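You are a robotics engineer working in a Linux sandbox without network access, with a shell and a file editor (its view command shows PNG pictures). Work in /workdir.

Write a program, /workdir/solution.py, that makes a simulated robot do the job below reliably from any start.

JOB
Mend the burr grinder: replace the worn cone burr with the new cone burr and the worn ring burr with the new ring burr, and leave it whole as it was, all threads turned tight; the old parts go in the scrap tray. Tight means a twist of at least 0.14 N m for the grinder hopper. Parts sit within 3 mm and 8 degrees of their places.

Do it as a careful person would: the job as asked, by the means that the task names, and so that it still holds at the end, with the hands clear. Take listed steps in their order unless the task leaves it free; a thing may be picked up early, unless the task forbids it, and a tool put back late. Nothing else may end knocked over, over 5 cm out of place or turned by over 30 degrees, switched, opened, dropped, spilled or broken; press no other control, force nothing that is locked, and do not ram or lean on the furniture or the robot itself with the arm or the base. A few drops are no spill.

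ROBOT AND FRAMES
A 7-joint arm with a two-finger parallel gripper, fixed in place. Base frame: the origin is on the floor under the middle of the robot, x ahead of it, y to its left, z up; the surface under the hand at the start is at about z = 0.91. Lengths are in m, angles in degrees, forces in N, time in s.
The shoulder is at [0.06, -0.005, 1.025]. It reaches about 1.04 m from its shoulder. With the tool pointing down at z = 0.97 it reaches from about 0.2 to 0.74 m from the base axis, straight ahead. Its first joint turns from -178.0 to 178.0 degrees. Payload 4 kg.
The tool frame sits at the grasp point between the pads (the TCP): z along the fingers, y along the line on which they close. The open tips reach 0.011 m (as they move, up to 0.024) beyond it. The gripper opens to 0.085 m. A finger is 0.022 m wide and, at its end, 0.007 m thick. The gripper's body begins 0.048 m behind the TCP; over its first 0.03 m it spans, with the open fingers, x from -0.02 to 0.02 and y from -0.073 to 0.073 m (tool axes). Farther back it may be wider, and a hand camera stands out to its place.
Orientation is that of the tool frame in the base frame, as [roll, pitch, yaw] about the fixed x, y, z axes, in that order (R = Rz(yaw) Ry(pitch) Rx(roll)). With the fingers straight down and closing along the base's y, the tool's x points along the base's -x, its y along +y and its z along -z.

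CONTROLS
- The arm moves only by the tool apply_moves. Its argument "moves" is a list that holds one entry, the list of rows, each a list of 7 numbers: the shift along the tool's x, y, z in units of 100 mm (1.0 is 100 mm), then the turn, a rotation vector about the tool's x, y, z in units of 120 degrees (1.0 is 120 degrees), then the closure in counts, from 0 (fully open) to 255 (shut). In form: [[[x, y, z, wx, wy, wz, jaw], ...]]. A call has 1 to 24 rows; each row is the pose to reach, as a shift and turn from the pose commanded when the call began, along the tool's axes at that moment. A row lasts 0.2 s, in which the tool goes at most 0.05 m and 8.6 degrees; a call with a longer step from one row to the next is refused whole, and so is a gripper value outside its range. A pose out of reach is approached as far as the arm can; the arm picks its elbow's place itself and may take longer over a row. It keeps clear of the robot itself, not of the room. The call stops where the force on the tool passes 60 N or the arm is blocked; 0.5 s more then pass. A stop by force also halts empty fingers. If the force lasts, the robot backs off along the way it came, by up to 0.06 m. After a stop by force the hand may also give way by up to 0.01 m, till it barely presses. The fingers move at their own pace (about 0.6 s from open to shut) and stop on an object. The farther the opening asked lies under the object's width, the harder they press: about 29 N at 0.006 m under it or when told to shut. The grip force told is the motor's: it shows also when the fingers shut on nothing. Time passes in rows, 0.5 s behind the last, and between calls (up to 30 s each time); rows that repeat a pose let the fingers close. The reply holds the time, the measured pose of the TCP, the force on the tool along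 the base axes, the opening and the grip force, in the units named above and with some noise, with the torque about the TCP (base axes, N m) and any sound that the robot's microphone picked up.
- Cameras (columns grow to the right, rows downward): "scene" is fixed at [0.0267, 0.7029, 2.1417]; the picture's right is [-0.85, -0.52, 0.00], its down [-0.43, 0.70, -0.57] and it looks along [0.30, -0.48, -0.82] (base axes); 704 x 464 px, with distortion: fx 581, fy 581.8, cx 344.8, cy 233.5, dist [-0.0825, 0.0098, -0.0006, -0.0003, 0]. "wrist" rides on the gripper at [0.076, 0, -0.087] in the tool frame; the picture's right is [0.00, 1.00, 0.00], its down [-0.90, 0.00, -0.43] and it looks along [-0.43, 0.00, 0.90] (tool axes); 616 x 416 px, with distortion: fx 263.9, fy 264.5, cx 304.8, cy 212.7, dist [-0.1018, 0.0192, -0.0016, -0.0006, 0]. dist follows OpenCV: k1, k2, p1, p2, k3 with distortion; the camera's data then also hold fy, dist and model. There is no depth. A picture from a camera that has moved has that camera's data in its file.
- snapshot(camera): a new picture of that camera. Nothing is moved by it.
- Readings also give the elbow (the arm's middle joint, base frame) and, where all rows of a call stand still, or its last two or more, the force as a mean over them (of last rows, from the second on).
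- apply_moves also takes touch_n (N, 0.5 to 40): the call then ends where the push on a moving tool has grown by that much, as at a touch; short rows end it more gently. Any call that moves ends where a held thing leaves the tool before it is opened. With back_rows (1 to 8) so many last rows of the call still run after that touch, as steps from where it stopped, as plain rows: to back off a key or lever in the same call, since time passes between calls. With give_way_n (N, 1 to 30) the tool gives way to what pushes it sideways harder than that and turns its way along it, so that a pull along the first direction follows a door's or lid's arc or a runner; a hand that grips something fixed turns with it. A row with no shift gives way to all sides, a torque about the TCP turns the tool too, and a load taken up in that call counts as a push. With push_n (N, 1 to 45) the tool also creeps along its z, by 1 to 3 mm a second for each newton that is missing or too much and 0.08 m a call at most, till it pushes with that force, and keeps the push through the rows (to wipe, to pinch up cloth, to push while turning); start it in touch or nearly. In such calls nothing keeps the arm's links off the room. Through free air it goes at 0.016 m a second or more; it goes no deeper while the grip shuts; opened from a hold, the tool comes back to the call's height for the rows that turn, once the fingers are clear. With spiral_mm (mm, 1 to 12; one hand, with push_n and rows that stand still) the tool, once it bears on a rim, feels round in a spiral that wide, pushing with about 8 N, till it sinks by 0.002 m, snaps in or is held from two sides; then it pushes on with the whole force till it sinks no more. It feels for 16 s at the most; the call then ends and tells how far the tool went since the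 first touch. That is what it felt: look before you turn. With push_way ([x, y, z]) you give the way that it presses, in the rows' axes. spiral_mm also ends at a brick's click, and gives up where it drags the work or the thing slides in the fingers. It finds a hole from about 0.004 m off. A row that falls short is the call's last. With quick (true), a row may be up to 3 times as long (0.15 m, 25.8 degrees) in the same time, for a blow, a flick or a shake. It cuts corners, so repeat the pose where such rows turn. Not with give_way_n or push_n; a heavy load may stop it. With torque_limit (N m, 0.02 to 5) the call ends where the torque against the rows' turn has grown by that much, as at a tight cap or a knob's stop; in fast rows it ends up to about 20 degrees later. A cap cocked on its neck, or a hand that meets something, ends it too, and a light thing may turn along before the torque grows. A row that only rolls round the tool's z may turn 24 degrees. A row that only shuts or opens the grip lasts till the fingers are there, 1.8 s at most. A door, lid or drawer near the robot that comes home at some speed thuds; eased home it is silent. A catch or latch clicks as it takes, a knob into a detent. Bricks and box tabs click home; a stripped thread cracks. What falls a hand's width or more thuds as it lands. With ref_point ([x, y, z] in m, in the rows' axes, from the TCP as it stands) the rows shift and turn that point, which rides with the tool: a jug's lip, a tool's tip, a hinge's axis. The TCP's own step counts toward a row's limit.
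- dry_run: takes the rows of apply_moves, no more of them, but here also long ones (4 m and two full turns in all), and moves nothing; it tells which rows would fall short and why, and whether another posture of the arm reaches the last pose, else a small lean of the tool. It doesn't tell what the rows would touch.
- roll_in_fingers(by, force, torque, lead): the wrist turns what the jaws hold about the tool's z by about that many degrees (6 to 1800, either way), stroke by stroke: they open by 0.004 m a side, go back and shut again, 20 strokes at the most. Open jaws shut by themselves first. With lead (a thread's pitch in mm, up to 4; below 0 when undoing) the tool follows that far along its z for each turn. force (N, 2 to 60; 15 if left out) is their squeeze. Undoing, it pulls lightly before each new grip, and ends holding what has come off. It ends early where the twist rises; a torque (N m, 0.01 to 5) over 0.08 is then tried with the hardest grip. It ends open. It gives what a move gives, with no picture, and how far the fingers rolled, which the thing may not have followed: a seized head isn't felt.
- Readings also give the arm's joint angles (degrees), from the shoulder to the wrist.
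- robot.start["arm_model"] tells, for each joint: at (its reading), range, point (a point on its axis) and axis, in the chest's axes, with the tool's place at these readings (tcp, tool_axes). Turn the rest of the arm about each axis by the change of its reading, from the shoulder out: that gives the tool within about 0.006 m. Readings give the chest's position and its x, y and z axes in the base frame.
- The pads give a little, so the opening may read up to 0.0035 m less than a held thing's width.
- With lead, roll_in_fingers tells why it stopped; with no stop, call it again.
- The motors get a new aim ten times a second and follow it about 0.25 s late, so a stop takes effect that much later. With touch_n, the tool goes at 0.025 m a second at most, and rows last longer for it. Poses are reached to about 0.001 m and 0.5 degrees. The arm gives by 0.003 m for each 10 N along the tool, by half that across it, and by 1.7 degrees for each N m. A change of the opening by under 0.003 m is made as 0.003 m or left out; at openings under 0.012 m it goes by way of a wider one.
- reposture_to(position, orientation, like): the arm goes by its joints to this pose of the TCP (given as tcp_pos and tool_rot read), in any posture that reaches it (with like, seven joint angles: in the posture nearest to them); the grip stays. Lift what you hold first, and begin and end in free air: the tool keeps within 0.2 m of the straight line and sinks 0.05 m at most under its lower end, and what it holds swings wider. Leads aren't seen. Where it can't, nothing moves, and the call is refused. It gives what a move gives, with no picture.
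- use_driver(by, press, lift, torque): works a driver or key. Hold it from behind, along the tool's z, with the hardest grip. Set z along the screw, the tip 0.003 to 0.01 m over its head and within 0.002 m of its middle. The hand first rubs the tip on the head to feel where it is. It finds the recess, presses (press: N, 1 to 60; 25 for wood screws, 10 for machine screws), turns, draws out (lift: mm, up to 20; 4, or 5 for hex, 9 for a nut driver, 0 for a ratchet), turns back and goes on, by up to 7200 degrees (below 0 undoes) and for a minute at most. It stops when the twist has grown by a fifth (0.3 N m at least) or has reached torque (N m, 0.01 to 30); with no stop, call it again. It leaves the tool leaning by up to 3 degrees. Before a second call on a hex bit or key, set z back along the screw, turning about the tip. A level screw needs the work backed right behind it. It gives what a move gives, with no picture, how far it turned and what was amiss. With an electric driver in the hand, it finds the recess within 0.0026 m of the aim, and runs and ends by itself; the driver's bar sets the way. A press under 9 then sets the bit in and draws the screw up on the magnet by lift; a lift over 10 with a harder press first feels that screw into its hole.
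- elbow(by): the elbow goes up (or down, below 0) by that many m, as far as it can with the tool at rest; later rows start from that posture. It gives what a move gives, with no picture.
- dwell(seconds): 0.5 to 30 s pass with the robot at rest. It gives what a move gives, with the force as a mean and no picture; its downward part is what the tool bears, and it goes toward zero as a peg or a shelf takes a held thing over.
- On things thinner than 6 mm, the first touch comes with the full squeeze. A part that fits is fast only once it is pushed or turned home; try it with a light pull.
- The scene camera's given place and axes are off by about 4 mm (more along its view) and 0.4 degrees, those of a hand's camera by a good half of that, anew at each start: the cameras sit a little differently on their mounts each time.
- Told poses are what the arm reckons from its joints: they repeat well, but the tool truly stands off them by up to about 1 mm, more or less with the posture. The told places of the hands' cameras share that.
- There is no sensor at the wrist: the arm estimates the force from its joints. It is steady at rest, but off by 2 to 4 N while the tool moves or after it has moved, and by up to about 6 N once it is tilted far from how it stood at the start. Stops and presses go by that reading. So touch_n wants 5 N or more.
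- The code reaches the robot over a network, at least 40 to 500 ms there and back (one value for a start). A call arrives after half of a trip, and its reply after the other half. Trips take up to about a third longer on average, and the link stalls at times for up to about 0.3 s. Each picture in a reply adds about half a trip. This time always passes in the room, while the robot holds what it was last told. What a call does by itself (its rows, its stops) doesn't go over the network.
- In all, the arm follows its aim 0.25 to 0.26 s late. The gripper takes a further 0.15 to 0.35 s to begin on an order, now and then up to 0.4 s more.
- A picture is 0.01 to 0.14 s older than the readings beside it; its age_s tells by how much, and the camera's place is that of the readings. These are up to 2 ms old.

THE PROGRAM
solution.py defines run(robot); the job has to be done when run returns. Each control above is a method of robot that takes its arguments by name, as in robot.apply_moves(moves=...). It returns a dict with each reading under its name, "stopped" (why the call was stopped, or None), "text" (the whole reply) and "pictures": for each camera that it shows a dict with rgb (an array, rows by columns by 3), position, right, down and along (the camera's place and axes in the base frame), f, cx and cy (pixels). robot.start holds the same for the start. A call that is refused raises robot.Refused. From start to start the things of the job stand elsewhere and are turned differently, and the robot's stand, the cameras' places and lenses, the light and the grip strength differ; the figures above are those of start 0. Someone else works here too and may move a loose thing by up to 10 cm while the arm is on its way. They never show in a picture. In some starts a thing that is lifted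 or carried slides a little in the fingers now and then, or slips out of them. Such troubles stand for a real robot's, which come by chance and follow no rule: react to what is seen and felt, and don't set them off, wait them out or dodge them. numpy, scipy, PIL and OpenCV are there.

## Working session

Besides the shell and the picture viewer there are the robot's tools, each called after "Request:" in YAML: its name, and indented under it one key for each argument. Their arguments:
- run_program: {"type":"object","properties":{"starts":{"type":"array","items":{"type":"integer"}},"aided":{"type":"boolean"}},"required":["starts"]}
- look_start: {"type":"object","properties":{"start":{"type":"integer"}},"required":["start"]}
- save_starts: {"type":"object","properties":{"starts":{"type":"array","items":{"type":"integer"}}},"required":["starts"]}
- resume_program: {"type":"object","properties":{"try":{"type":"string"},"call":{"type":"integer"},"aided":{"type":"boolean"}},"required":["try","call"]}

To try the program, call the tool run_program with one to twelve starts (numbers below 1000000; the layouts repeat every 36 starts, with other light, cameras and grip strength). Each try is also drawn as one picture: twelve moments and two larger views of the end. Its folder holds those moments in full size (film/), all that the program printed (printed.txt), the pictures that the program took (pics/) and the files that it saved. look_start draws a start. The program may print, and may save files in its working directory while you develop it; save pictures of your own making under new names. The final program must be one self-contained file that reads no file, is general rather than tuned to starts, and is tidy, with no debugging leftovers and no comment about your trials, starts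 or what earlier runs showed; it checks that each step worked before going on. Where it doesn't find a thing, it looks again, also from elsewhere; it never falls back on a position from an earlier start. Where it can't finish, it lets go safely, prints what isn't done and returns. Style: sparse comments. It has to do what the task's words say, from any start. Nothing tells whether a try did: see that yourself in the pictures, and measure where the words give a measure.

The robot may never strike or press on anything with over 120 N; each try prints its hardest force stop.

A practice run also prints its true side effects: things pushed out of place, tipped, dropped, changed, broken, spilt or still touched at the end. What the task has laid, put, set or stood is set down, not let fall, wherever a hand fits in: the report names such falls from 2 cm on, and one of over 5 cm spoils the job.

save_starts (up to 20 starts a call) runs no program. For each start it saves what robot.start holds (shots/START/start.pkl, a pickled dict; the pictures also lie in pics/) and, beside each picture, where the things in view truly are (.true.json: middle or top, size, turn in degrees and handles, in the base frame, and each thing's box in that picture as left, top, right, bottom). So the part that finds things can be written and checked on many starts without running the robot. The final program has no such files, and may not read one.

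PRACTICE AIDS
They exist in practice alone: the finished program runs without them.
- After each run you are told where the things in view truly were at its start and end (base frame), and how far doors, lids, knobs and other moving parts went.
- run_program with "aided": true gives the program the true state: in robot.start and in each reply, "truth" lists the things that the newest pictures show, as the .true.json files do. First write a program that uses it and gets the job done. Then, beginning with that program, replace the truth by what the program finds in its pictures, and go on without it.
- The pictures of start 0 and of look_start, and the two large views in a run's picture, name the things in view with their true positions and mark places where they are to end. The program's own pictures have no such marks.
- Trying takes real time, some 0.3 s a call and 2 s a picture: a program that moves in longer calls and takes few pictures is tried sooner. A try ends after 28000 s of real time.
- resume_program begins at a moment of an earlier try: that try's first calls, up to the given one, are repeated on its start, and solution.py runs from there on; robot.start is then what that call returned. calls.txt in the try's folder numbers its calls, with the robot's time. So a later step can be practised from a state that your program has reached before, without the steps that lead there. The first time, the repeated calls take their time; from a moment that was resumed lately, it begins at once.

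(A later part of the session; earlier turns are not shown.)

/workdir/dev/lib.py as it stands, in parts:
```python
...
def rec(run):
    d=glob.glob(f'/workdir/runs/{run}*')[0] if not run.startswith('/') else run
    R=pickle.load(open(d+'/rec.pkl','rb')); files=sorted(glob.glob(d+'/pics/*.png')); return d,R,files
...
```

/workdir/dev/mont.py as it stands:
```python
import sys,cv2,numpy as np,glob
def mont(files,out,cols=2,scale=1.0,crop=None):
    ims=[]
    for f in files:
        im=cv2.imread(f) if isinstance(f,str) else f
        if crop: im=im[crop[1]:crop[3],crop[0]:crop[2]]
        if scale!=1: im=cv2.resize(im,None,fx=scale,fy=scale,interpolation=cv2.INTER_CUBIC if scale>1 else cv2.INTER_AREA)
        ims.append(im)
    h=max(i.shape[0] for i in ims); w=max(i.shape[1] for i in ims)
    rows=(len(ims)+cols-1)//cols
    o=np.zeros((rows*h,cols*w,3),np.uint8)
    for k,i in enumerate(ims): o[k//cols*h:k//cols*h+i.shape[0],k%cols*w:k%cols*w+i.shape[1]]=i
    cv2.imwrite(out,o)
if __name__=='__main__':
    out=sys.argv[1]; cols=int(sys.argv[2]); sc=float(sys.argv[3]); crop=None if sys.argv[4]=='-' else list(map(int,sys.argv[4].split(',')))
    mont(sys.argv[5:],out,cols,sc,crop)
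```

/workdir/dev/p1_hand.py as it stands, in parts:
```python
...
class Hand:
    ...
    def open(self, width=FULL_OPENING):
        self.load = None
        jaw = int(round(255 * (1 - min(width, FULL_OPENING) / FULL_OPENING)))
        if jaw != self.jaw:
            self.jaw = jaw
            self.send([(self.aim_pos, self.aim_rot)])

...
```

```bash
cd /workdir && cat dev/p5_room.py dev/tail.py dev/lib.py
```

```text
# ---------------------------------------------------------------- the room

@dataclass(eq=False)
class Part:
    name: str
    shape: Shape
    worn: bool = False
    fitted: bool = False
    pose: Pose = None
    steady: bool = False


@dataclass
class Block:
    """A box, or a cylinder about its z."""
    middle: np.ndarray
    half: tuple
    rot: np.ndarray
    round: bool = False

    def gap(self, points):
        local = np.abs((points - self.middle) @ self.rot)
        if self.round:
            local[..., 0], local[..., 1] = np.hypot(local[..., 0], local[..., 1]), 0
        return np.linalg.norm(np.maximum(local - self.half, 0), axis=-1)

    def covers(self, xy, margin=0.0):
        local = np.abs((xy[..., :2] - self.middle[:2]) @ self.rot[:2, :2])
        return (local < np.add(self.half[:2], margin)).all(-1)


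def fit_rectangle(grid, evidence, half, margin, yaws):
    """Score, middle and yaw of the rectangle that has the most evidence inside and the least round it."""
    count = int((np.hypot(*half) + 1.5 * margin) / grid.step)
    offsets = np.dstack(np.meshgrid(*[np.arange(-count, count + 1) * grid.step] * 2))
    fits = []
    for yaw in yaws:
        beyond = (np.abs(offsets @ axes(yaw)) - half).max(-1)
        inside, rim = beyond < 0, (beyond >= 0) & (beyond < margin)
        weights = np.float32(inside / inside.sum() - rim / rim.sum()) / 2
        scores = cv2.filter2D(np.float32(evidence), -1, weights, borderType=cv2.BORDER_CONSTANT)
        _, best, _, (column, row) = cv2.minMaxLoc(scores)
        fits.append((best, grid.xy[row, column], yaw))
    return max(fits, key=lambda fit: fit[0])


class Room:
    """What is known of the counter and the things on it."""

    def __init__(self, parts):
        self.parts = parts
        self.grid = Grid(SHOULDER + [0.3, 0, 0], 0.75, 0.004)
        self.bare = np.zeros(self.grid.xy.shape[:2], bool)
        self.covered = self.bare.copy()
        self.axis = self.yaw = self.leaflet = self.tray = self.stone_colour = None

    def beside(self, back, left):
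        return self.axis + axes(self.yaw) @ [back, left]

    def place_grinder(self, axis, yaw):
        self.axis, self.yaw = axis[:2], yaw
        for part in self.parts:
            if part.fitted:
                part.pose = part.shape.standing(at(axis, DECK))

    @property
    def deck(self):
        return Block(at(self.axis, DECK - 0.075), (0.0625, 0.058, 0.075), turned(self.yaw))

    def note(self, scan):
        cells = scan.grid.cells(self.grid.points)
        self.bare |= opened(sample(np.uint8(scan.bare), cells) > 0, 2)
        self.bare &= sample(np.uint8(scan.pad), cells) == 0
        self.covered |= sample(np.uint8(scan.covered), cells) > 0
        self.stone_colour = scan.stone_colour

    def find_leaflet(self):
        """The leaflet stands behind the grinder and leans back from its lower edge."""
        back = (self.grid.xy - self.axis) @ unit(self.yaw)
        evidence = np.where(self.bare, -1.0, self.covered * (back > 0.06) * (back < 0.32))
        evidence[self.deck.covers(self.grid.xy, 0.03)] = 0
        _, middle, yaw = fit_rectangle(self.grid, evidence, (0.07, 0.21), 0.03, self.yaw + np.arange(-24, 25, 2))
        rot = turned(yaw) @ spin([0, 26, 0])
        edge = at(middle - 0.075 * unit(yaw), COUNTER)
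        sideways = np.arange(0.13, 0.31, 0.004)
        ends = []
        for side in (-1, 1):
            behind = middle - 0.04 * unit(yaw) + np.outer(side * sideways, unit(yaw + 90))
            bare = sample(np.uint8(self.bare), self.grid.cells(behind)) > 0
            ends.append(side * (sideways[~bare].max(initial=0.13) + 0.008))
        self.leaflet = Block(edge + rot @ [0.08, np.mean(ends), 0.15], (0.08, np.ptp(ends) / 2, 0.15), rot)

    def find_tray(self, views):
        """Updates the tray if these views show it, and tells whether they do."""
        grid = Grid(np.mean([v.pos for v in views], 0), 0.26, 0.002, COUNTER + 0.026)
        seen = np.array([v.sees(grid.points) for v in views])
        red = np.array([is_red(sample(v.soft, v.pixels(grid.points)) - self.stone_colour) for v in views])
        evidence = ((2 * red - 1) * seen).sum(0) / np.maximum(seen.sum(0), 1)
        score, middle, yaw = fit_rectangle(grid, evidence, (0.070, 0.060), 0.015, np.arange(0, 180, 3))
        if score > 0.6:
            self.tray = Block(at(middle, COUNTER + 0.002), (0.067, 0.057, 0.002), turned(yaw))
        return score > 0.6

    def blocks(self, ignore):
        found = [self.deck, Block(at(self.axis, DECK), (0.0255, 0, 0.010), np.eye(3), True),
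                 Block(at(self.axis, DECK), (0.004, 0, 0.018), np.eye(3), True),
                 Block(at(self.beside(-0.0125, 0), COUNTER), (0.078, 0.062, 0.012), turned(self.yaw))]
        if self.leaflet:
            found.append(self.leaflet)
        if self.tray:
            tray = self.tray
            found += [Block(tray.middle + tray.rot @ place * side, half, tray.rot) for side in (-1, 1) for place, half in
                      (((0.0685, 0, 0), (0.002, 0.060, 0.026)), ((0, 0.0585, 0), (0.070, 0.002, 0.026)))]
        return found + [Block(p.pose.middle, (p.shape.radius, 0, p.shape.height / 2), p.pose.rot, True)
                        for p in self.parts if p.pose and p is not ignore]

    def gaps(self, stances, width, load=None, ignore=None):
        """For each stance, how clear each sphere of the hand and each point of its load is."""
        spheres = hand_spheres(width)
        if load:
            hoops = load.hoops().reshape(-1, 3)
            spheres = np.vstack([np.c_[hoops, np.full(len(hoops), 0.001)], spheres])
        points = np.array([s.pos + spheres[:, :3] @ s.rot.T for s in stances])
        gaps = np.min([block.gap(points) for block in self.blocks(ignore)], 0)
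        gaps = np.where(spheres[:, 3] > 0.01, np.minimum(gaps, points[..., 2] - COUNTER), gaps) - spheres[:, 3]
        return gaps

    def cramp(self, stances, width, load=None, ignore=None):
        """A cost for each stance: zero with room to spare, 100 or more where the hand would touch."""
        gaps = self.gaps(stances, width, load, ignore)
        # Walls are not mapped, but none runs between the robot and the counter that was seen.
        free = np.vstack([self.grid.xy[self.bare], SHOULDER[:2] + 0.25 * AROUND[:, :2]])
        hull = cv2.convexHull(np.float32(free))
        indoors = np.array([cv2.pointPolygonTest(hull, tuple(s.pos[:2] - WRIST * s.rot[:2, 2]), True) for s in stances])
        return ((np.maximum(0, 1 - gaps / 0.025) ** 2).sum(1) + 100 * (gaps.min(1) < -0.0005)
                + 100 * np.maximum(0, 1 - indoors / 0.06))

    def roomy_spots(self, near, ignore):
        """Bare places well away from other things, with a cost for each, the best first."""
        step = self.grid.step
        edge = cv2.distanceTransform(np.uint8(~opened(~self.bare, 0.008 / step)), cv2.DIST_L2, 5)[::3, ::3] * step
        points = self.grid.points[::3, ::3]
        space = np.min([b.gap(points + UP * z) for b in self.blocks(ignore) for z in (0.02, 0.14)], 0)
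        reach = np.linalg.norm(points[..., :2] - SHOULDER[:2], axis=-1)
        merit = (2 * np.minimum(edge, 0.06) + np.minimum(space, 0.13) - np.abs(reach - np.clip(reach, 0.30, 0.56))
                 - 0.1 * np.linalg.norm(points[..., :2] - near[:2], axis=-1))
        merit[(edge < 0.035) | (space < 0.045) | (reach < 0.24) | (reach > 0.64)] = -1
        return [(points[cell][:2], -60 * merit[cell]) for cell in peaks(merit, 2, 10) if merit[cell] > -1]


# ---------------------------------------------------------------- choosing grips

def righting_tilt(axis_in_tool):
    """The tool's tilt at which a held part stands upright."""
    axis = FLIP @ axis_in_tool
    return unit(heading(axis) - 90) * np.degrees(np.arccos(np.clip(axis[2], -1, 1)))


def can_right(tilt):
    return abs(tilt[0]) < 35 and -38 < tilt[1] < 72


def grips(part):
    """Ways to take a part: the tool's stance, the width between the pads, and a cost."""
    pose, shape = part.pose, part.shape
    if pose.tilt < 40 or pose.tilt > 140:
        up = pose if pose.tilt < 90 else pose.reversed()
        point = up.foot + up.axis * (shape.grip_height - PAD)
        pitches = (-30,) if pose.tilt > 90 and not part.worn else (0, -15, -30)
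        options = [(point, yaw, pitch, shape.width, abs(pitch) / 8 + 10 * abs(unit(yaw + 90) @ pose.axis[:2]))
                   for yaw, pitch in product(range(0, 360, 10), pitches)]
    else:
        point, back = pose.foot + pose.axis * shape.waist, heading(pose.axis)
        options = [(point, back + side, pitch, shape.width, abs(pitch) / 30)
                   for side, pitch in product((0, 180), (-32, -22, 0, 20, 56))]
        if shape is not HOPPER:
            options += [(pose.middle, back + side, pitch, shape.height, 12)
                        for side, pitch in product((90, 270), (-25, 0))]
    for point, yaw, pitch, width, cost in options:
        stance = Stance.facing(point, yaw, (0, pitch))
        stance = replace(stance, pos=point - PAD * stance.rot[:, 2])
        tips = stance.pos + np.array([(x, 0, finger_length(width)) for x in (-0.011, 0.011)]) @ stance.rot.T
        stance = stance.raised(max(0, pose.bottom + 0.0015 - tips[:, 2].min()))
        if not part.worn and pose.tilt < 140 and not can_right(righting_tilt(stance.rot.T @ pose.axis)):
            cost += 8
        if 12 < stance.twist < 348:
            yield stance, width, cost + abs(stance.twist - 180) * (0.002 + abs(pitch) / 4000)


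# ======================================================== development tracing
import pickle as _pickle, time as _time, traceback as _tb
_LOG = []
_TRUTH = {}
_REC = []
_NAMES = {'hopper': 'grinder hopper'}
_STATE = {'clock': 0.0, 'depth': 0, 'n': 0}
def _say(*a):
    _LOG.append('%4d %6.1f ' % (_STATE['n'], _STATE['clock']) + '  ' * _STATE['depth'] + ' '.join(str(x) for x in a))
def _mm(v): return np.round(np.asarray(v, float) * 1000, 1).tolist()
class _Proxy:
    def __init__(s, robot):
        s._r = robot; s.Refused = robot.Refused; s.start = robot.start; s._note('start', {}, robot.start)
    def _note(s, name, kw, r):
        _STATE['clock'] = r.get('clock', _STATE['clock'])
        for t in r.get('truth') or []:
            if 'centre' in t and 'size' in t:
                o = _TRUTH.get(t['name'])
                if o and t['name'] in ('burr grinder', 'grinder leaflet', 'scrap tray', 'spares pad') and (np.linalg.norm(np.subtract(o['centre'], t['centre'])) > 0.0019 or abs(wrap(o['yaw'] - t['yaw'])) > 1.5):
                    _say('!! MOVED', t['name'], o['centre'], o['yaw'], '->', t['centre'], t['yaw'])
                _TRUTH[t['name']] = t
        c = dict(r)
        if name != 'start' and c.get('pictures'): c['pictures'] = {k: {a: b for a, b in p.items() if a != 'rgb'} for k, p in c['pictures'].items()}
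        _REC.append((name, kw, c))
        st = r.get('stopped')
        if st or name == 'roll_in_fingers': _say('.', name, {k: v for k, v in kw.items() if k != 'moves'}, (st or '')[:75].replace('stopped in ', ''), 'z%.1f' % (r['tcp_pos'][2] * 1000), r.get('fingers rolled', ''))
        for k in r:
            if ('sound' in k or 'hear' in k) and r[k]: _say('!! SOUND', r[k])
    def __getattr__(s, name):
        def call(**kw):
            _STATE['n'] += 1
            r = getattr(s._r, name)(**kw); s._note(name, kw, r); return r
        return call
def _vs(part):
    p = part.pose; t = _TRUTH.get(_NAMES.get(part.name, part.name))
    o = '%s %s tilt %.0f>%.0f sc %.2f %s' % (part.name, _mm(p.middle), p.tilt, heading(p.axis), p.score, 'steady' if part.steady else '')
    return o + (' err %s true tilt %s yaw %s' % (_mm(p.middle - t['centre']), t['tilt'], t['yaw']) if t else '')
def _trace(cls, name, after=None, enter=False):
    f = getattr(cls, name)
    def g(self, *a, **k):
        if enter: _say(name, *[x.name if isinstance(x, Part) else '' for x in a])
        _STATE['depth'] += enter
        try: r = f(self, *a, **k)
        except Exception as e:
            if not getattr(e, 'told', 0): e.told = 1; _say('!! %s in %s: %s' % (type(e).__name__, name, e))
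            raise
        finally: _STATE['depth'] -= enter
        if after: _say('  ' * enter + name + ':', after(self, r, *a))
        return r
    setattr(cls, name, g)
def _G(j, p): return _mm((np.asarray(p)[:2] - j.room.axis) @ axes(j.room.yaw))
def _st(j): g = j.hand.goal; return 'G%s z%.1f twist %.0f tilt %s w%.1f' % (_G(j, j.hand.pos), j.hand.pos[2] * 1000, g.twist, np.round(g.tilt).tolist(), j.hand.width * 1000)
def _gr(j):
    t = _TRUTH.get('burr grinder')
    return '%s yaw %.1f' % (_mm(j.room.axis), j.room.yaw) + (' err %s %.1f' % (_mm(j.room.axis - t['centre'][:2] - 0.0125 * unit(t['yaw'] + 90)), wrap(j.room.yaw - t['yaw'] - 90)) if t else '')
def _lf(j):
    t = _TRUTH.get('grinder leaflet'); b = j.room.leaflet; e = b.middle - b.rot @ [0.08, 0, 0.15]
    return 'edge G%s half %.0f' % (_G(j, e), b.half[1] * 1000) + (' vs true centre %s yaw err %.0f' % (_mm((e[:2] - t['centre'][:2]) @ axes(t['yaw'] + 90)), wrap(heading(b.rot[:, 0]) - t['yaw'] - 90)) if t else '')
for _n in ('take_off_hopper', 'scrap', 'fit_cone', 'fit_ring', 'fit_hopper', 'recover', 'let_go', 'find', 'unscrew', 'seek_tray'): _trace(Job, _n, None, True)
_trace(Job, 'find_grinder', lambda j, r: _gr(j), True)
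_trace(Job, 'look_around', lambda j, r: _lf(j), True)
_trace(Job, 'survey', lambda j, r, *a: 'at G%s z%.0f ' % (_G(j, j.hand.pos), j.hand.pos[2] * 1000) + ''.join('\n' + ' ' * 20 + _vs(p) for p in r))
_trace(Job, 'take', lambda j, r, *a: _st(j) + ' load %s' % _mm(j.hand.load.foot), True)
_trace(Job, 'set_aside', lambda j, r: _st(j), True)
_trace(Job, 'lower', lambda j, r, s: '%s %s miss %.1f' % (r, _st(j), (j.hand.pos[2] - s.pos[2]) * 1000))
_trace(Job, 'load_in_picture', lambda j, r: '%s (model %s) ' % (_mm(r), _mm(j.hand.load.foot)) + (lambda t: 'true %s tilt %s yaw %s' % (_mm(j.hand.rot.T @ (np.array(t['centre']) - j.hand.pos) + [0, 0, j.held.shape.height / 2]), t['tilt'], t['yaw']) if t else '')(_TRUTH.get(_NAMES.get(j.held.name, j.held.name))))
_trace(Job, 'onto_seat', lambda j, r, *a: '%s h %.1f' % (_st(j), j.height_on_seat() * 1000))
_trace(Job, 'work_in', lambda j, r, *a: '%s %s h %.1f' % (r, _st(j), j.height_on_seat() * 1000))
_trace(Job, 'look_at_seat', lambda j, r, *a: 'G%s dz %.1f sharp %.2f; grinder %s' % (_G(j, r[1]), (r[1][2] - DECK) * 1000, r[2], _gr(j)))
_trace(Job, 'check_seated', lambda j, r, p: _vs(p))
_trace(Room, 'find_tray', lambda m, r, *a: '%s ' % r + ((lambda t: 'err %s %.0f' % (_mm(m.tray.middle[:2] - t['centre'][:2]), wrap(heading(m.tray.rot[:, 0]) - t['yaw'], 180)) if t else '')(_TRUTH.get('scrap tray')) if r else ''))
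_run = run
def run(robot):
    try: (globals().get('experiment') or _run)(_Proxy(robot))
    except Exception: _say(_tb.format_exc()); print(_tb.format_exc()[-700:])
    finally:
        open('trace.txt', 'w').write('\n'.join(_LOG) + '\n')
        if not globals().get('_REPLAY'): _pickle.dump(_REC, open('rec.pkl', 'wb'))
        print(_STATE['n'], 'calls', '|'.join(l[l.index('!!'):][:90] for l in _LOG if '!!' in l)[:600])
import pickle,glob,sys,time
sys.path.insert(0,'/workdir/dev')
from mont import mont
for _f in sorted(glob.glob('/workdir/dev/p[0-9]_*.py')): exec(compile(open(_f).read(),_f,'exec'))
STARTS=[1,2,5,6,7,8,9,10,20,23,35]
def load(s): return pickle.load(open(glob.glob(f'/workdir/runs/01[23]_start{s}/log.pkl')[0],'rb'))
def T(e,n):
    r=[t for t in e['truth'] if t['name']==n]
    return r[0] if r else None
def tagged(L,tag): return [e for e in L if e['tag']==tag]
def crop(v,p,half,size=130):
    u=v.pixels(np.array(p)); s=size/(2*half*v.focal[0]/np.linalg.norm(np.array(p)-v.pos))
    M=np.array([[s,0,size/2-s*u[0]],[0,s,size/2-s*u[1]]])
    return cv2.warpAffine(v.rgb[:,:,::-1],M,(size,size),flags=cv2.INTER_CUBIC).clip(0,255).astype(np.uint8)
class H:
    def __init__(s,e): s.pos,s.rot,s.width=e['tcp'],e['rot'],e['width']
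def V(e,m=None):
    v=View(e['pic'],np.zeros(6) if m is None else m)
    if e['pic']['rgb'].shape[1]<700: v.hide_gripper(e['tcp'],e['rot'],e['width']/2)
    return v
import json
def shot(s):
    d=pickle.load(open(f'/workdir/shots/{s}/start.pkl','rb'))
    t=[t for f in glob.glob(f'/workdir/shots/{s}/**/*.true.json',recursive=True) for t in (lambda j: j if isinstance(j,list) else j.get('things',[]))(json.load(open(f)))]
    return d,{x['name']:x for x in t}
np.set_printoptions(precision=2,suppress=True,linewidth=200)
def rec(run):
    d=glob.glob(f'/workdir/runs/{run}*')[0] if not run.startswith('/') else run
    R=pickle.load(open(d+'/rec.pkl','rb')); files=sorted(glob.glob(d+'/pics/*.png')); return d,R,files
def full(run):
    """records with pictures restored; index = call number"""
    d,R,files=rec(run); files=[f for f in files if not f.split('/')[-1].startswith('000_')]
    files.sort(key=lambda f:int(f.split('/')[-1].split('_')[0])); it=iter(files); last=R[0][2]
    for n,kw,r in R[1:]:
        if n=='snapshot':
            for p in r['pictures'].values(): p['file']=next(it)
            r['hand']=last
        elif 'tcp_pos' in r: last=r
    return R
def rview(R,k,mount=np.zeros(6)):
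    r=R[k][2]; (cam,p),=r['pictures'].items(); p=dict(p,rgb=cv2.imread(p['file'])[:,:,::-1]); v=View(p,mount); h=r['hand']
    v.tcp=np.array(h['tcp_pos']); v.tool=Rotation.from_euler('xyz',h['tool_rot'],degrees=True).as_matrix()
    if cam=='wrist': v.hide_gripper(v.tcp,v.tool,h['grip_width']/2)
    v.truth={t['name']:t for t in r.get('truth') or [] if 'size' in t}
    return v
def rround(R,k):
    """the round that ends at call k"""
    ks=[i for i in range(k+1) if R[i][0]=='snapshot'][-4:]; vs=[rview(R,i) for i in ks]; calibrate(vs); return vs
```

```bash
cd /workdir && head -130 runs/015_start1/trace.txt | cut -c1-230; ls runs/015_start1 runs/015_start1/film
```

```text
   0    0.0 find_grinder
  15   27.1   find_grinder: [449.7, -0.1] yaw -0.7 err [-0.8, -0.1] -0.7
  15   27.1 look_around
  24   43.0   find_tray: True err [1.1, -0.1] 1
  24   43.0   survey: at G[-90.1, -189.6] z1170 
  32   58.2   find_tray: False 
  32   58.2   survey: at G[-90.1, 190.2] z1170 
                    new ring burr [481.7, 131.4, 926.1] tilt 0>0 sc 1.75  err [-0.3, -1.6, 0.1] true tilt 8 yaw 124.0
                    new cone burr [335.6, 168.9, 934.4] tilt 15>61 sc 0.71  err [2.6, -1.1, 0.4] true tilt 12 yaw -159.0
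  32   58.2   look_around: edge G[107.5, -127.4] half 266 vs true centre [-94.7, -58.7] yaw err 0
  32   58.2 take_off_hopper
  32   58.2   unscrew
  39  100.3     . roll_in_fingers {'by': -240, 'lead': -4, 'force': 25}  z1115.0 -240.0
  43  131.7     . roll_in_fingers {'by': -240, 'lead': -4, 'force': 25}  z1117.5 -240.0
  46  147.2     . roll_in_fingers {'by': -240, 'lead': -4, 'force': 25} it has come off its thread and is still held z1124.4 -210.0
  46  147.2   set_aside
  51  159.7     . apply_moves {'touch_n': 6} row 9: the force on the tool changed by as much as was asked; th z961.6 
  51  159.7     lower: True G[21.3, 282.8] z961.6 twist 180 tilt [0.0, 0.0] w58.8 miss -0.4
  53  162.3     set_aside: G[20.4, 282.5] z1016.8 twist 180 tilt [0.0, 0.0] w75.1
  53  162.3 scrap worn ring burr 
  64  181.8   look_at_seat: G[0.1, 0.3] dz -0.0 sharp 0.82; grinder [449.7, -0.1] yaw -0.7 err [-0.8, -0.1] -0.7
  64  181.8   take worn ring burr
  70  194.9     take: G[0.4, 0.1] z1094.2 twist 180 tilt [0, 0] w43.9 load [-0.4, -0.0, 34.2]
  74  201.4   find_tray: True err [-1.3, -1.1] 1
  75  205.3   . apply_moves {'touch_n': 6} row 13: the force on the tool changed by as much as was asked; t z947.5 
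  75  205.3   lower: True G[-65.8, -142.0] z947.5 twist 120 tilt [0.0, 0.0] w43.9 miss -0.7
  80  210.9   find_tray: True err [-0.4, -0.4] 1
  80  210.9 scrap worn cone burr 
  80  210.9   take worn cone burr
  86  223.1     take: G[0.1, 0.1] z1110.0 twist 180 tilt [0, 0] w13.9 load [0.0, -0.1, 50.0]
  90  229.2   find_tray: True err [1.5, -0.1] 1
  91  233.0   . apply_moves {'touch_n': 6} row 12: the force on the tool changed by as much as was asked; t z963.9 
  91  233.0   lower: True G[-76.3, -202.5] z963.9 twist 300 tilt [0.0, -0.0] w13.9 miss -0.1
  96  238.6   find_tray: True err [1.1, -0.2] 1
  96  238.6 fit_cone
  96  238.6   find new cone burr
 105  253.5     find_tray: False 
 105  253.5     survey: at G[-115.4, 167.4] z1105 
                    new ring burr [485.0, 129.6, 923.0] tilt 0>0 sc 1.72  err [3.0, -3.4, -3.0] true tilt 8 yaw 124.0
                    hopper [477.2, 284.0, 947.6] tilt 0>0 sc 1.61 steady err [2.2, 2.0, -1.4] true tilt 0 yaw 64.0
                    new cone burr [331.3, 168.0, 934.1] tilt 13>128 sc 0.73  err [-1.7, -2.0, 0.1] true tilt 12 yaw -159.0
 105  253.5   take new cone burr
 111  269.0     take: G[-122.4, 169.4] z962.2 twist 98 tilt [0, 0] w13.9 load [8.3, 0.2, 49.6]
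 111  269.0   set_aside
 114  275.8     . apply_moves {'touch_n': 6} row 8: the force on the tool changed by as much as was asked; th z959.4 
 114  275.8     lower: True G[-168.5, 221.6] z959.4 twist 180 tilt [-0.0, -13.0] w13.9 miss -0.8
 116  278.5     set_aside: G[-159.8, 230.1] z1013.2 twist 180 tilt [-0.0, -13.0] w30.0
 116  278.5   find new cone burr
 126  296.4     find_tray: False 
 126  296.4     survey: at G[-170.8, 219.9] z1105 
                    new ring burr [481.5, 130.4, 928.1] tilt 0>0 sc 1.73  err [0.5, -2.6, 2.1] true tilt 8 yaw 124.0
                    hopper [474.8, 280.8, 949.0] tilt 0>0 sc 1.61 steady err [-0.2, -1.2, 0.0] true tilt 0 yaw 64.0
                    new cone burr [280.5, 221.0, 932.5] tilt 2>-0 sc 0.69 steady err [-0.5, -0.0, 0.5] true tilt 0 yaw -64.0
 126  296.4   take new cone burr
 133  313.4     take: G[-171.2, 218.9] z960.4 twist 135 tilt [0, 0] w13.9 load [-1.5, -0.0, 49.9]
 134  313.4   load_in_picture: [-1.0, -0.0, 52.4] (model [-1.5, -0.0, 49.9]) true [-0.2, -0.0, 50.4] tilt 0 yaw -64.0
 137  319.4   load_in_picture: [-11.1, -0.0, 64.1] (model [-1.5, -0.0, 49.9]) true [-0.2, 0.1, 50.9] tilt 0 yaw 25.0
 139  322.6   . apply_moves {'touch_n': 5} row 5: the force on the tool changed by as much as was asked; th z1128.0 
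 139  322.6   onto_seat: G[-0.3, 11.3] z1128.0 twist 268 tilt [0.0, 0.0] w13.9 h 6.5
 139  322.6   work_in: True G[-0.3, 11.3] z1128.0 twist 268 tilt [0.0, 0.0] w13.9 h 6.5
 155  349.9   look_at_seat: G[-2.5, -0.7] dz -5.1 sharp 0.39; grinder [449.9, 0.1] yaw -0.7 err [-0.6, 0.1] -0.7
 155  349.9   !! Mishap in check_seated: the new cone burr does not sit in its place
 155  349.9 recover
 156  351.9 fit_cone
 156  351.9   find new cone burr
 164  363.6     find_tray: True err [-1.4, 0.4] 1
 164  363.6     survey: at G[-3.6, 1.5] z1170 
                    new ring burr [482.5, 131.6, 928.7] tilt 0>0 sc 1.75  err [1.5, -1.4, 2.7] true tilt 8 yaw 124.0
 172  382.6     find_tray: True err [-0.3, 0.9] -2
 172  382.6     survey: at G[-0.1, -0.5] z1170 
                    new ring burr [482.5, 131.6, 928.6] tilt 0>0 sc 1.75  err [1.5, -1.4, 2.6] true tilt 8 yaw 124.0
 180  403.1     find_tray: True err [1.9, 0.6] 1
 180  403.1     survey: at G[30.1, -159.8] z1170 
 188  421.7     find_tray: False 
 188  421.7     survey: at G[40.6, 180.2] z1170 
                    new ring burr [481.7, 132.1, 926.2] tilt 0>0 sc 1.83  err [0.7, -0.9, 0.2] true tilt 8 yaw 124.0
                    hopper [474.7, 282.2, 949.1] tilt 0>0 sc 1.70 steady err [-0.3, 0.2, 0.1] true tilt 0 yaw 64.0
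 196  439.9     find_tray: True err [0.1, 2.4] 1
 196  439.9     survey: at G[-119.8, 1.7] z1170 
                    new ring burr [481.7, 131.5, 928.3] tilt 0>0 sc 1.69  err [0.7, -1.5, 2.3] true tilt 8 yaw 124.0
                    hopper [476.0, 281.6, 949.0] tilt 0>0 sc 1.60 steady err [1.0, -0.4, 0.0] true tilt 0 yaw 64.0
 204  459.5     find_tray: False 
 204  459.5     survey: at G[-90.2, 190.2] z1170 
                    new ring burr [481.4, 131.5, 926.6] tilt 0>0 sc 1.76  err [0.4, -1.5, 0.6] true tilt 8 yaw 124.0
                    hopper [474.2, 281.3, 949.6] tilt 0>0 sc 1.69 steady err [-0.8, -0.7, 0.6] true tilt 0 yaw 64.0
 212  477.2     find_tray: True err [1.6, 0.3] 1
 212  477.2     survey: at G[-90.2, -189.5] z1170 
 220  495.2     find_tray: True err [0.1, -0.7] 1
 220  495.2     survey: at G[-179.3, -239.8] z1170 
 229  517.0     find_tray: False 
 229  517.0     survey: at G[80.6, 299.4] z1170 
                    new ring burr [481.5, 132.6, 928.0] tilt 0>0 sc 1.77  err [0.5, -0.4, 2.0] true tilt 8 yaw 124.0
                    hopper [474.5, 282.4, 950.6] tilt 0>0 sc 1.71 steady err [-0.5, 0.4, 1.6] true tilt 0 yaw 64.0
                    new cone burr [507.7, 60.3, 934.0] tilt 45>88 sc 0.65  err [57.7, 25.3, -140.0] true tilt 109 yaw -1.0
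 238  536.9     find_tray: False 
 238  536.9     survey: at G[56.7, 60.7] z1105 
                    new ring burr [482.4, 132.3, 924.5] tilt 0>0 sc 1.84  err [1.4, -0.7, -1.5] true tilt 8 yaw 124.0
 247  555.4     find_tray: False 
 247  555.4     survey: at G[-180.3, 279.9] z1170 
                    hopper [479.2, 280.9, 945.0] tilt 0>0 sc 1.63 steady err [4.2, -1.1, -4.0] true tilt 0 yaw 64.0
 247  555.4     !! Mishap in find: the new cone burr is not in sight
 247  555.4 recover
 248  560.1 fit_cone
 248  560.1   find new cone burr
 256  575.0     find_tray: False 
 256  575.0     survey: at G[57.6, 60.6] z1170 
                    new ring burr [482.5, 132.1, 926.9] tilt 0>0 sc 1.85  err [1.5, -0.9, 0.9] true tilt 8 yaw 124.0
 264  592.0     find_tray: True err [0.3, 1.3] 1
 264  592.0     survey: at G[0.3, -0.6] z1170 
                    new ring burr [482.5, 131.6, 929.0] tilt 0>0 sc 1.76  err [1.5, -1.4, 3.0] true tilt 8 yaw 124.0
 272  612.3     find_tray: False 
 272  612.3     survey: at G[40.4, 180.2] z1170 
                    new ring burr [481.6, 132.3, 926.3] tilt 0>0 sc 1.83  err [0.6, -0.7, 0.3] true tilt 8 yaw 124.0
                    hopper [474.7, 282.3, 948.7] tilt 0>0 sc 1.70 steady err [-0.3, 0.3, -0.3] true tilt 0 yaw 64.0
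 280  629.7     find_tray: False 
 280  629.7     survey: at G[-89.9, 189.9] z1170 
                    new ring burr [481.6, 131.4, 926.0] tilt 0>0 sc 1.75  err [0.6, -1.6, -0.0] true tilt 8 yaw 124.0
                    hopper [474.1, 281.7, 952.0] tilt 0>0 sc 1.68 steady err [-0.9, -0.3, 3.0] true tilt 0 yaw 64.0
 288  649.6     find_tray: True err [1.6, 0.6] 1
 288  649.6     survey: at G[29.6, -160.2] z1170 
                    new cone burr [304.8, -95.5, 920.0] tilt 98>19 sc 0.54  err [-145.2, -130.5, -154.0] true tilt 109 yaw -1.0
 297  669.9     find_tray: True err [-0.4, 1.1] 1
 297  669.9     survey: at G[-137.2, -99.7] z1105 
 306  692.0     find_tray: False 
 306  692.0     survey: at G[79.8, 299.9] z1171 
                    new ring burr [481.5, 132.0, 926.9] tilt 0>0 sc 1.77  err [0.5, -1.0, 0.9] true tilt 8 yaw 124.0
                    hopper [474.4, 282.5, 950.0] tilt 0>0 sc 1.70 steady err [-0.6, 0.5, 1.0] true tilt 0 yaw 64.0
 314  710.9     find_tray: True err [-1.7, 1.6] 1
 314  710.9     survey: at G[-120.0, 1.6] z1170 
                    new ring burr [481.4, 131.2, 928.4] tilt 0>0 sc 1.69  err [0.4, -1.8, 2.4] true tilt 8 yaw 124.0
runs/015_start1:
calls.txt
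film
film.png
pics
printed.txt
rec.pkl
solution.py
trace.txt

runs/015_start1/film:
00_0s.png
01_27s.png
02_72s.png
03_175s.png
04_243s.png
05_346s.png
06_485s.png
07_676s.png
08_945s.png
09_1106s.png
10_1308s.png
11_1512s.png
```

```bash
cd /workdir && cat dev/aided.py | head -260; cat summ.txt | head -40 | cut -c1-200
```

```text
import pickle
class Aid:
    def __init__(s, robot):
        s.robot = robot; s.h = Hand(robot); s.t = {}; s.log = []; s.upd(robot.start)
        s.log.append(dict(tag='start', pic=robot.start['pictures']['scene'], truth=robot.start['truth'], tcp=s.h.pos, rot=s.h.rot, width=s.h.width))
        send = s.h.send
        def wrapped(poses, **o):
            r = send(poses, **o)
            if r and 'changed by as much' not in r: print('!! STOP', s.h.now['clock'], r, s.h.now['tcp_pos'], s.h.width)
            for k in s.h.now:
                if 'sound' in k or 'hear' in k: print('!! SOUND', k, s.h.now[k])
            return r
        s.h.send = wrapped
    def upd(s, r):
        for t in r['truth']:
            if 'centre' in t and 'size' in t:
                o = s.t.get(t['name'])
                if o and np.linalg.norm(np.subtract(o['centre'], t['centre'])) > 0.004 and t['name'] != getattr(s, 'held', None):
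                    print('!! MOVED', r.get('clock'), t['name'], o['centre'], o['yaw'], '->', t['centre'], t['yaw'], t['tilt'])
                s.t[t['name']] = t
    def snap(s, tag, cam='wrist'):
        r = s.robot.snapshot(camera=cam); s.upd(r)
        s.log.append(dict(tag=tag, pic=r['pictures'][cam], truth=list(s.t.values()), tcp=s.h.pos, rot=s.h.rot, width=s.h.width))
        if getattr(s, 'held', None):
            t = s.t[s.held]
            print(tag, s.h.now['clock'], 'inhand', np.round(s.h.rot.T @ (np.array(t['centre']) - s.h.pos) * 1000, 1), 'yaw', round(wrap(t['yaw'] - s.h.yaw), 1), 'tilt', t['tilt'], 'w', s.h.width)
    def xy(s, n): return np.array(s.t[n]['centre'][:2])
    def G(s, f, l): return s.ax + axes(s.gyaw) @ [f, l]
    def around(s, xy, z, tag, rels=(45, 135, 225, 315)):
        rels = list(rels)
        if s.h.yaw - bearing(s.h.pos) > 180: rels = rels[::-1]
        for r in rels:
            s.h.go(at(xy, z), bearing(xy) + r); s.snap(tag)
    def best_yaw(s, xy):
        l = axes(s.gyaw).T @ (xy - s.ax)
        away = l - np.clip(l, [-0.09, -0.06], [0.07, 0.06])
        if l[0] > 0.0: away = away / np.linalg.norm(away) + [-1, 0]
        want = heading(axes(s.gyaw) @ away) + 180
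        rel = np.clip((want - bearing(xy)) % 360, 20, 340)
        return bearing(xy) + rel
    def free_spot(s, skip=None):
        best = None
        for f, l in product(np.arange(-0.2, 0.05, 0.01), np.arange(-0.25, 0.3, 0.01)):
            p = s.G(f, l)
            if not 0.24 < np.linalg.norm(p - SHOULDER[:2]) < 0.6: continue
            d = [np.linalg.norm(np.array([f, l]) - np.clip([f, l], [-0.09, -0.06], [0.07, 0.06])) - 0.04]
            for n, r in (('new cone burr', .03), ('new ring burr', .04), ('scrap tray', .08), ('spares pad', .07), ('grinder hopper', .05)):
                if n != skip and n in s.t: d.append(np.linalg.norm(p - s.xy(n)) - r)
            if best is None or min(d) > best[0]: best = (min(d), p)
        return best[1]
    def to_tray(s, name, side, grip):
        h = s.h
        h.rise(TRAVEL, 0.02); s.snap('held ' + name)
        h.go(at(s.xy('scrap tray'), TRAVEL), s.best_yaw(s.xy('scrap tray'))); s.snap('tray ' + name)
        p = s.xy('scrap tray') + side * 0.03 * unit(s.t['scrap tray']['yaw'])
        h.go(at(p, 1.05)); s.snap('tray low ' + name)
        h.go(at(p, 0.914 + grip + 0.008)); h.feel_down(0.914 + grip - 0.005); w = h.width; h.open(w + 0.014); s.held = None; s.t.pop(name)
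        h.rise(1.05); h.open(); s.snap('tray after'); h.rise(TRAVEL)
    def pick(s, name, grip, opening, yaw=None):
        h = s.h
        h.go(at(s.xy(name), TRAVEL)); s.around(s.xy(name), 1.105, 'local ' + name)
        for k in range(3):
            p = s.xy(name); y = s.best_yaw(p) if yaw is None else yaw
            h.go(at(p, 1.105), y); h.open(opening)
            h.go(at(p, 1.01), y); s.snap('near ' + name)
            if np.linalg.norm(p - s.xy(name)) < 0.002: break
            h.rise(1.105)
        h.go(at(p, s.t[name]['foot_top_z'][0] + grip + (0.003 if s.t[name]['tilt'] > 2 else 0)), step=0.015); s.snap('at ' + name)
        h.shut(); s.held = name; s.snap('gripped ' + name)
    def restand(s, name, grip, opening):
        h = s.h; p = s.free_spot(name)
        h.rise(TRAVEL); s.snap('held ' + name); h.go(at(p, TRAVEL), s.best_yaw(p)); h.go(at(p, COUNTER + grip + 0.015)); s.snap('held ' + name); h.feel_down(COUNTER + grip - 0.005)
        h.open(opening); s.snap('stood ' + name); s.held = None; h.rise(1.105); h.open(); s.snap('x'); h.rise(TRAVEL)
    def insert(s, name, grip, yaw, high):
        h = s.h
        h.rise(TRAVEL, 0.02); s.snap('held ' + name)
        h.go(at(s.ax, TRAVEL), yaw); s.snap('held ' + name)
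        h.go(at(s.ax, DECK + grip + high)); s.snap('over ' + name)
        t = s.t[name]; off = np.array(t['centre'][:2]) - h.pos[:2]
        h.go(at(s.ax - off, DECK + grip + high - 0.002))
        h.feel_down(DECK + grip - 0.004); print('touch', name, round((h.pos[2] - DECK - grip) * 1000, 1)); s.snap('touch ' + name)
    def run(s):
        h = s.h
        s.ax = s.xy('grinder hopper'); s.gyaw = s.t['burr grinder']['yaw'] + 90
        h.rise(TRAVEL + 0.01)
        s.around(h.aim_pos[:2], TRAVEL + 0.01, 'first'); s.snap('scene', 'scene')
        s.around(s.G(-0.08, -0.16), TRAVEL, 'survey', (60, 180, 300))
        s.around(s.G(-0.10, 0.19), TRAVEL, 'survey')
        s.around(s.G(0.03, 0.17), TRAVEL, 'survey', (60, 300))
        s.around(s.ax, TRAVEL, 'hopper')
        s.ax = s.xy('grinder hopper')
        h.go(at(s.ax, DECK + 0.05), bearing(s.ax) + 100)
        for k in range(3):
            r = h.roll(by=-720, lead=-4, force=25); print('undo', r, h.now['fingers rolled'], h.width, h.now['clock'])
            if 'come off' in r: break
        s.held = 'grinder hopper'; s.snap('held hopper')
        h.rise(TRAVEL, 0.015); s.snap('held hopper'); grip = h.pos[2] - s.t[s.held]['foot_top_z'][0]
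        p = s.free_spot(s.held); h.go(at(p, TRAVEL), s.best_yaw(p)); s.snap('held hopper'); h.go(at(p, COUNTER + grip + 0.012)); s.snap('held hopper'); h.feel_down(COUNTER + grip - 0.01); s.snap('set hopper')
        h.open(); s.held = None; h.rise(TRAVEL)
        h.go(at(s.ax, TRAVEL)); s.around(s.ax, DECK + 0.06, 'worn')
        s.ax = s.xy('worn ring burr')
        h.go(at(s.ax, DECK + 0.06), s.gyaw + 270); s.snap('worn'); h.open(0.064); h.rise(DECK + 0.034); h.shut(); s.held = 'worn ring burr'; s.snap('gripped worn ring')
        s.to_tray('worn ring burr', 1, 0.034)
        h.go(at(s.ax, TRAVEL), s.gyaw + 90); h.open(0.04); h.rise(DECK + 0.049); s.snap('at worn cone'); h.shut(); s.held = 'worn cone burr'; s.snap('gripped worn cone')
        s.to_tray('worn cone burr', -1, 0.049)
        h.go(at(s.ax, TRAVEL), s.gyaw + 90); h.rise(DECK + 0.06); s.snap('bare')
        h.rise(TRAVEL)
        n = 'new cone burr'; s.pick(n, 0.049, 0.05)
        if s.t[n]['tilt'] > 2: s.restand(n, 0.049, 0.05); s.pick(n, 0.049, 0.05)
        s.insert(n, 0.049, bearing(s.ax) + 200, 0.026)
        for k in range(12):
            if h.pos[2] < DECK + 0.049 + 0.011: break
            h.press(5, turn=-6)
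        h.press(8, rows=10); print('cone', k, round((h.pos[2] - DECK - 0.049) * 1000, 1)); s.snap('seated cone')
        h.open(0.035); s.held = None; h.rise(DECK + 0.07); h.open(); s.snap('after cone'); print(s.t[n]); h.rise(TRAVEL)
        n = 'new ring burr'; s.pick(n, 0.034, 0.07)
        if s.t[n]['tilt'] > 1: s.restand(n, 0.034, 0.07); s.pick(n, 0.034, 0.07)
        y = h.yaw + s.gyaw + 90 - s.t[n]['yaw']
        y = min((y, y + 180), key=lambda v: abs((v - bearing(s.ax)) % 360 - 180))
        s.insert(n, 0.034, y, 0.018)
        if h.pos[2] > DECK + 0.034 + 0.005:
            r = h.press(8, spiral_mm=3); print('spiral', h.now['text'].split('\n')[-2:], round((h.pos[2] - DECK - 0.034) * 1000, 1)); s.snap('spiral')
        h.open(0.06); s.held = None; h.rise(DECK + 0.07); h.open(); s.snap('after ring'); print(s.t[n]); h.rise(TRAVEL)
        n = 'grinder hopper'; s.pick(n, 0.052, 0.085)
        s.insert(n, 0.052, bearing(s.ax) + 270, 0.03)
        s.held = None; s.t.pop(n)
        for k in range(3):
            r = h.roll(by=720, lead=4, torque=0.3, force=25); print('do', r, h.now['fingers rolled'], h.pos[2], h.now['clock'])
            if r: break
        h.open(); h.rise(TRAVEL); s.snap('end'); print(s.t[n], s.t['burr grinder'])

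def run(robot):
    a = Aid(robot)
    try: a.run()
    finally: pickle.dump(a.log, open('log.pkl', 'wb'))
0 [0.4762, -0.1445, 1.1291] [-180.0, 0.0, 180.0] [0.03 0.7  2.14] 581.0 (464, 704, 3) 263.9 (416, 616, 3)
     new cone burr [0.613, 0.224, 0.932] [0.024, 0.028, 0.044] 148.0 0 [0.91, 0.954]
     new ring burr [0.346, 0.291, 0.925] [0.051, 0.044, 0.026] -118.0 7 [0.91, 0.941]
     grinder hopper [0.5, 0.05, 1.099] [0.059, 0.059, 0.078] -90.0 0 [1.06, 1.138]
     scrap tray [0.463, -0.139, 0.924] [0.14, 0.12, 0.028] -113.0 0 [0.91, 0.938]
     burr grinder [0.488, 0.05, 0.994] [0.124, 0.155, 0.168] -90.0 0 [0.91, 1.078]
     grinder leaflet [0.71, -0.055, 1.043] [0.42, 0.193, 0.265] -96.0 0 [0.91, 1.175]
1 [0.4982, 0.0174, 1.1296] [-180.0, 0.1, -180.0] [0.05 0.51 1.73] 513.6 (464, 704, 3) 263.9 (416, 616, 3)
     new cone burr [0.333, 0.17, 0.934] [0.024, 0.028, 0.044] -159.0 12 [0.909, 0.96]
     new ring burr [0.482, 0.133, 0.926] [0.051, 0.044, 0.026] 124.0 8 [0.91, 0.943]
     grinder hopper [0.45, 0.0, 1.099] [0.059, 0.059, 0.078] -90.0 0 [1.06, 1.138]
     worn cone burr [0.45, 0.0, 1.082] [0.024, 0.028, 0.044] -90.0 0 [1.06, 1.104]
     worn ring burr [0.45, 0.0, 1.073] [0.051, 0.044, 0.026] -90.0 0 [1.06, 1.086]
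     burr grinder [0.438, 0.0, 0.994] [0.124, 0.155, 0.168] -90.0 0 [0.91, 1.078]
     grinder leaflet [0.645, -0.062, 1.043] [0.42, 0.193, 0.265] -85.0 0 [0.91, 1.175]
     spares pad [0.425, 0.187, 0.912] [0.09, 0.15, 0.004] -106.0 0 [0.91, 0.914]
     scrap tray [0.376, -0.171, 0.924] [0.14, 0.12, 0.028] -100.0 0 [0.91, 0.938]
2 [0.4924, -0.0807, 1.1291] [-180.0, 0.0, 180.0] [-0.08  0.71  1.69] 487.7 (464, 704, 3) 263.9 (416, 616, 3)
     new cone burr [0.472, 0.378, 0.932] [0.024, 0.028, 0.044] -70.0 0 [0.91, 0.954]
     new ring burr [0.26, 0.302, 0.923] [0.051, 0.044, 0.026] -85.0 0 [0.91, 0.936]
     grinder hopper [0.45, 0.1, 1.099] [0.059, 0.059, 0.078] -90.0 0 [1.06, 1.138]
     burr grinder [0.438, 0.1, 0.994] [0.124, 0.155, 0.168] -90.0 0 [0.91, 1.078]
     scrap tray [0.398, -0.137, 0.924] [0.14, 0.12, 0.028] -115.0 0 [0.91, 0.938]
     grinder leaflet [0.659, 0.122, 1.043] [0.42, 0.193, 0.265] -87.0 0 [0.91, 1.175]
3 [0.4853, -0.1131, 1.1297] [180.0, 0.1, 179.9] [0.19 0.72 1.79] 483.2 (464, 704, 3) 263.9 (416, 616, 3)
     new cone burr [0.387, 0.207, 0.932] [0.024, 0.028, 0.044] 44.0 0 [0.91, 0.954]
     new ring burr [0.499, 0.385, 0.923] [0.051, 0.044, 0.026] -135.0 0 [0.91, 0.936]
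     grinder hopper [0.55, 0.1, 1.099] [0.059, 0.059, 0.078] -90.0 0 [1.06, 1.138]
     scrap tray [0.506, -0.104, 0.924] [0.14, 0.12, 0.028] -76.0 0 [0.91, 0.938]
     burr grinder [0.538, 0.1, 0.994] [0.124, 0.155, 0.168] -90.0 0 [0.91, 1.078]
     grinder leaflet [0.756, -0.016, 1.043] [0.42, 0.193, 0.265] -94.0 0 [0.91, 1.175]
4 [0.3698, 0.0446, 1.1292] [-180.0, 0.1, 180.0] [0.05 0.65 1.55] 329.7 (464, 704, 3) 263.9 (416, 616, 3)
     new cone burr [0.576, 0.251, 0.932] [0.024, 0.028, 0.044] -96.0 0 [0.91, 0.954]
     new ring burr [0.245, 0.192, 0.923] [0.051, 0.044, 0.026] -78.0 0 [0.91, 0.936]
     grinder hopper [0.45, 0.05, 1.099] [0.059, 0.059, 0.078] -90.0 0 [1.06, 1.138]
     burr grinder [0.438, 0.05, 0.994] [0.124, 0.155, 0.168] -90.0 0 [0.91, 1.078]
     spares pad [0.38, 0.25, 0.912] [0.09, 0.15, 0.004] -90.0 0 [0.91, 0.914]
     scrap tray [0.404, -0.176, 0.924] [0.14, 0.12, 0.028] -83.0 0 [0.91, 0.938]
     grinder leaflet [0.66, -0.025, 1.043] [0.42, 0.193, 0.265] -85.0 0 [0.91, 1.175]
5 [0.3713, 0.0318, 1.1293] [180.0, 0.0, -180.0] [0.24 0.59 1.74] 537.6 (464, 704, 3) 263.9 (416, 616, 3)
```

```bash
cd /workdir && cat > /tmp/a.py <<'E'
exec(open('dev/lib.py').read())
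d,R,f=rec('015')
for k in list(range(0,160,8))+list(range(160,660,30)):
    while 'joint angles' not in R[k][2]: k+=1
    r=R[k][2]; print(k,np.round(r['joint angles']).astype(int).tolist(),np.round(r['elbow'],2).tolist(),np.round(r['tcp_pos'],2).tolist())
E
python /tmp/a.py
```

```text
0 [-29, 24, -52, 69, 19, 95, 161] [0.2, -0.09, 1.41] [0.5, 0.02, 1.13]
8 [-1, 10, -3, 65, 0, 105, -135] [0.14, -0.01, 1.44] [0.44, 0.01, 1.21]
16 [-55, 8, -27, 69, 3, 104, 132] [0.09, -0.05, 1.44] [0.36, -0.19, 1.21]
25 [1, 9, -38, 76, 6, 97, -140] [0.12, -0.0, 1.44] [0.36, 0.19, 1.17]
33 [-36, 16, -51, 71, 12, 98, -12] [0.15, -0.07, 1.43] [0.45, -0.0, 1.17]
40 [-41, 18, -57, 81, 15, 89, 45] [0.15, -0.09, 1.43] [0.45, -0.0, 1.12]
48 [16, 30, -38, 48, 20, 106, -2] [0.26, 0.05, 1.39] [0.48, 0.27, 1.17]
56 [1, 11, 0, 79, 0, 90, -129] [0.14, -0.0, 1.44] [0.45, 0.01, 1.13]
65 [-26, 13, -34, 79, 7, 90, 128] [0.14, -0.05, 1.44] [0.45, -0.0, 1.13]
72 [-22, 5, 2, 80, 0, 95, -59] [0.09, -0.02, 1.44] [0.38, -0.14, 1.16]
81 [-23, 6, 0, 94, 0, 81, -60] [0.1, -0.02, 1.44] [0.38, -0.14, 1.08]
88 [-42, 8, -11, 80, 1, 92, 118] [0.1, -0.04, 1.44] [0.37, -0.2, 1.14]
97 [-45, 8, -14, 87, 2, 85, 118] [0.1, -0.05, 1.44] [0.37, -0.2, 1.1]
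104 [5, 2, -27, 94, 1, 84, -136] [0.07, -0.0, 1.44] [0.34, 0.17, 1.1]
112 [2, 8, -34, 111, 4, 63, -87] [0.11, -0.01, 1.44] [0.33, 0.17, 0.99]
121 [-24, 6, -74, 94, 6, 85, 39] [0.09, -0.02, 1.44] [0.28, 0.22, 1.1]
128 [-14, 3, -61, 94, 3, 84, -47] [0.07, -0.01, 1.45] [0.28, 0.22, 1.1]
136 [-47, 23, -73, 76, 22, 96, 68] [0.16, -0.12, 1.41] [0.45, 0.0, 1.14]
144 [-40, 20, -65, 68, 19, 102, 53] [0.16, -0.1, 1.42] [0.45, 0.01, 1.18]
152 [-29, 14, -38, 79, 8, 90, -54] [0.14, -0.05, 1.44] [0.45, 0.0, 1.13]
161 [-40, 18, -58, 71, 15, 99, 31] [0.15, -0.08, 1.43] [0.45, 0.0, 1.17]
191 [1, -6, 0, 89, 0, 96, -45] [0.02, -0.01, 1.44] [0.33, 0.0, 1.17]
221 [30, 38, 6, 29, -3, 113, -134] [0.29, 0.13, 1.36] [0.54, 0.26, 1.17]
251 [17, 20, 16, 60, -5, 101, 50] [0.2, 0.04, 1.42] [0.51, 0.06, 1.17]
281 [10, 24, 55, 61, -20, 104, 152] [0.23, 0.02, 1.41] [0.48, -0.16, 1.17]
311 [106, -33, 55, 90, 28, 108, -1] [0.13, -0.22, 1.38] [0.33, 0.0, 1.17]
340 [28, -10, 40, 90, 6, 97, -144] [0.0, -0.04, 1.44] [0.31, -0.1, 1.17]
370 [81, 2, 135, 85, -1, 96, -40] [0.08, 0.01, 1.45] [0.27, -0.24, 1.17]
400 [170, -31, 115, 57, 29, 106, 26] [0.27, -0.02, 1.39] [0.49, 0.18, 1.17]
430 [-10, 5, 25, 79, -2, 96, 48] [0.1, -0.01, 1.44] [0.36, -0.19, 1.17]
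460 [-12, 19, 15, 60, -5, 101, -41] [0.2, -0.03, 1.42] [0.48, -0.16, 1.17]
490 [28, 42, -20, 23, 15, 116, -139] [0.31, 0.12, 1.34] [0.53, 0.3, 1.17]
521 [-142, 6, -143, 88, 3, 97, -46] [0.02, -0.01, 1.44] [0.33, 0.0, 1.17]
551 [-114, -9, -134, 76, -7, 98, 56] [0.07, 0.07, 1.44] [0.36, 0.19, 1.17]
581 [-144, -41, -152, 24, -21, 116, 143] [0.28, 0.18, 1.34] [0.53, 0.3, 1.17]
610 [-161, -7, -100, 82, -6, 97, -33] [0.11, 0.03, 1.44] [0.27, -0.24, 1.17]
640 [-129, -32, -111, 54, -32, 110, -110] [0.19, 0.19, 1.38] [0.49, 0.18, 1.17]
```

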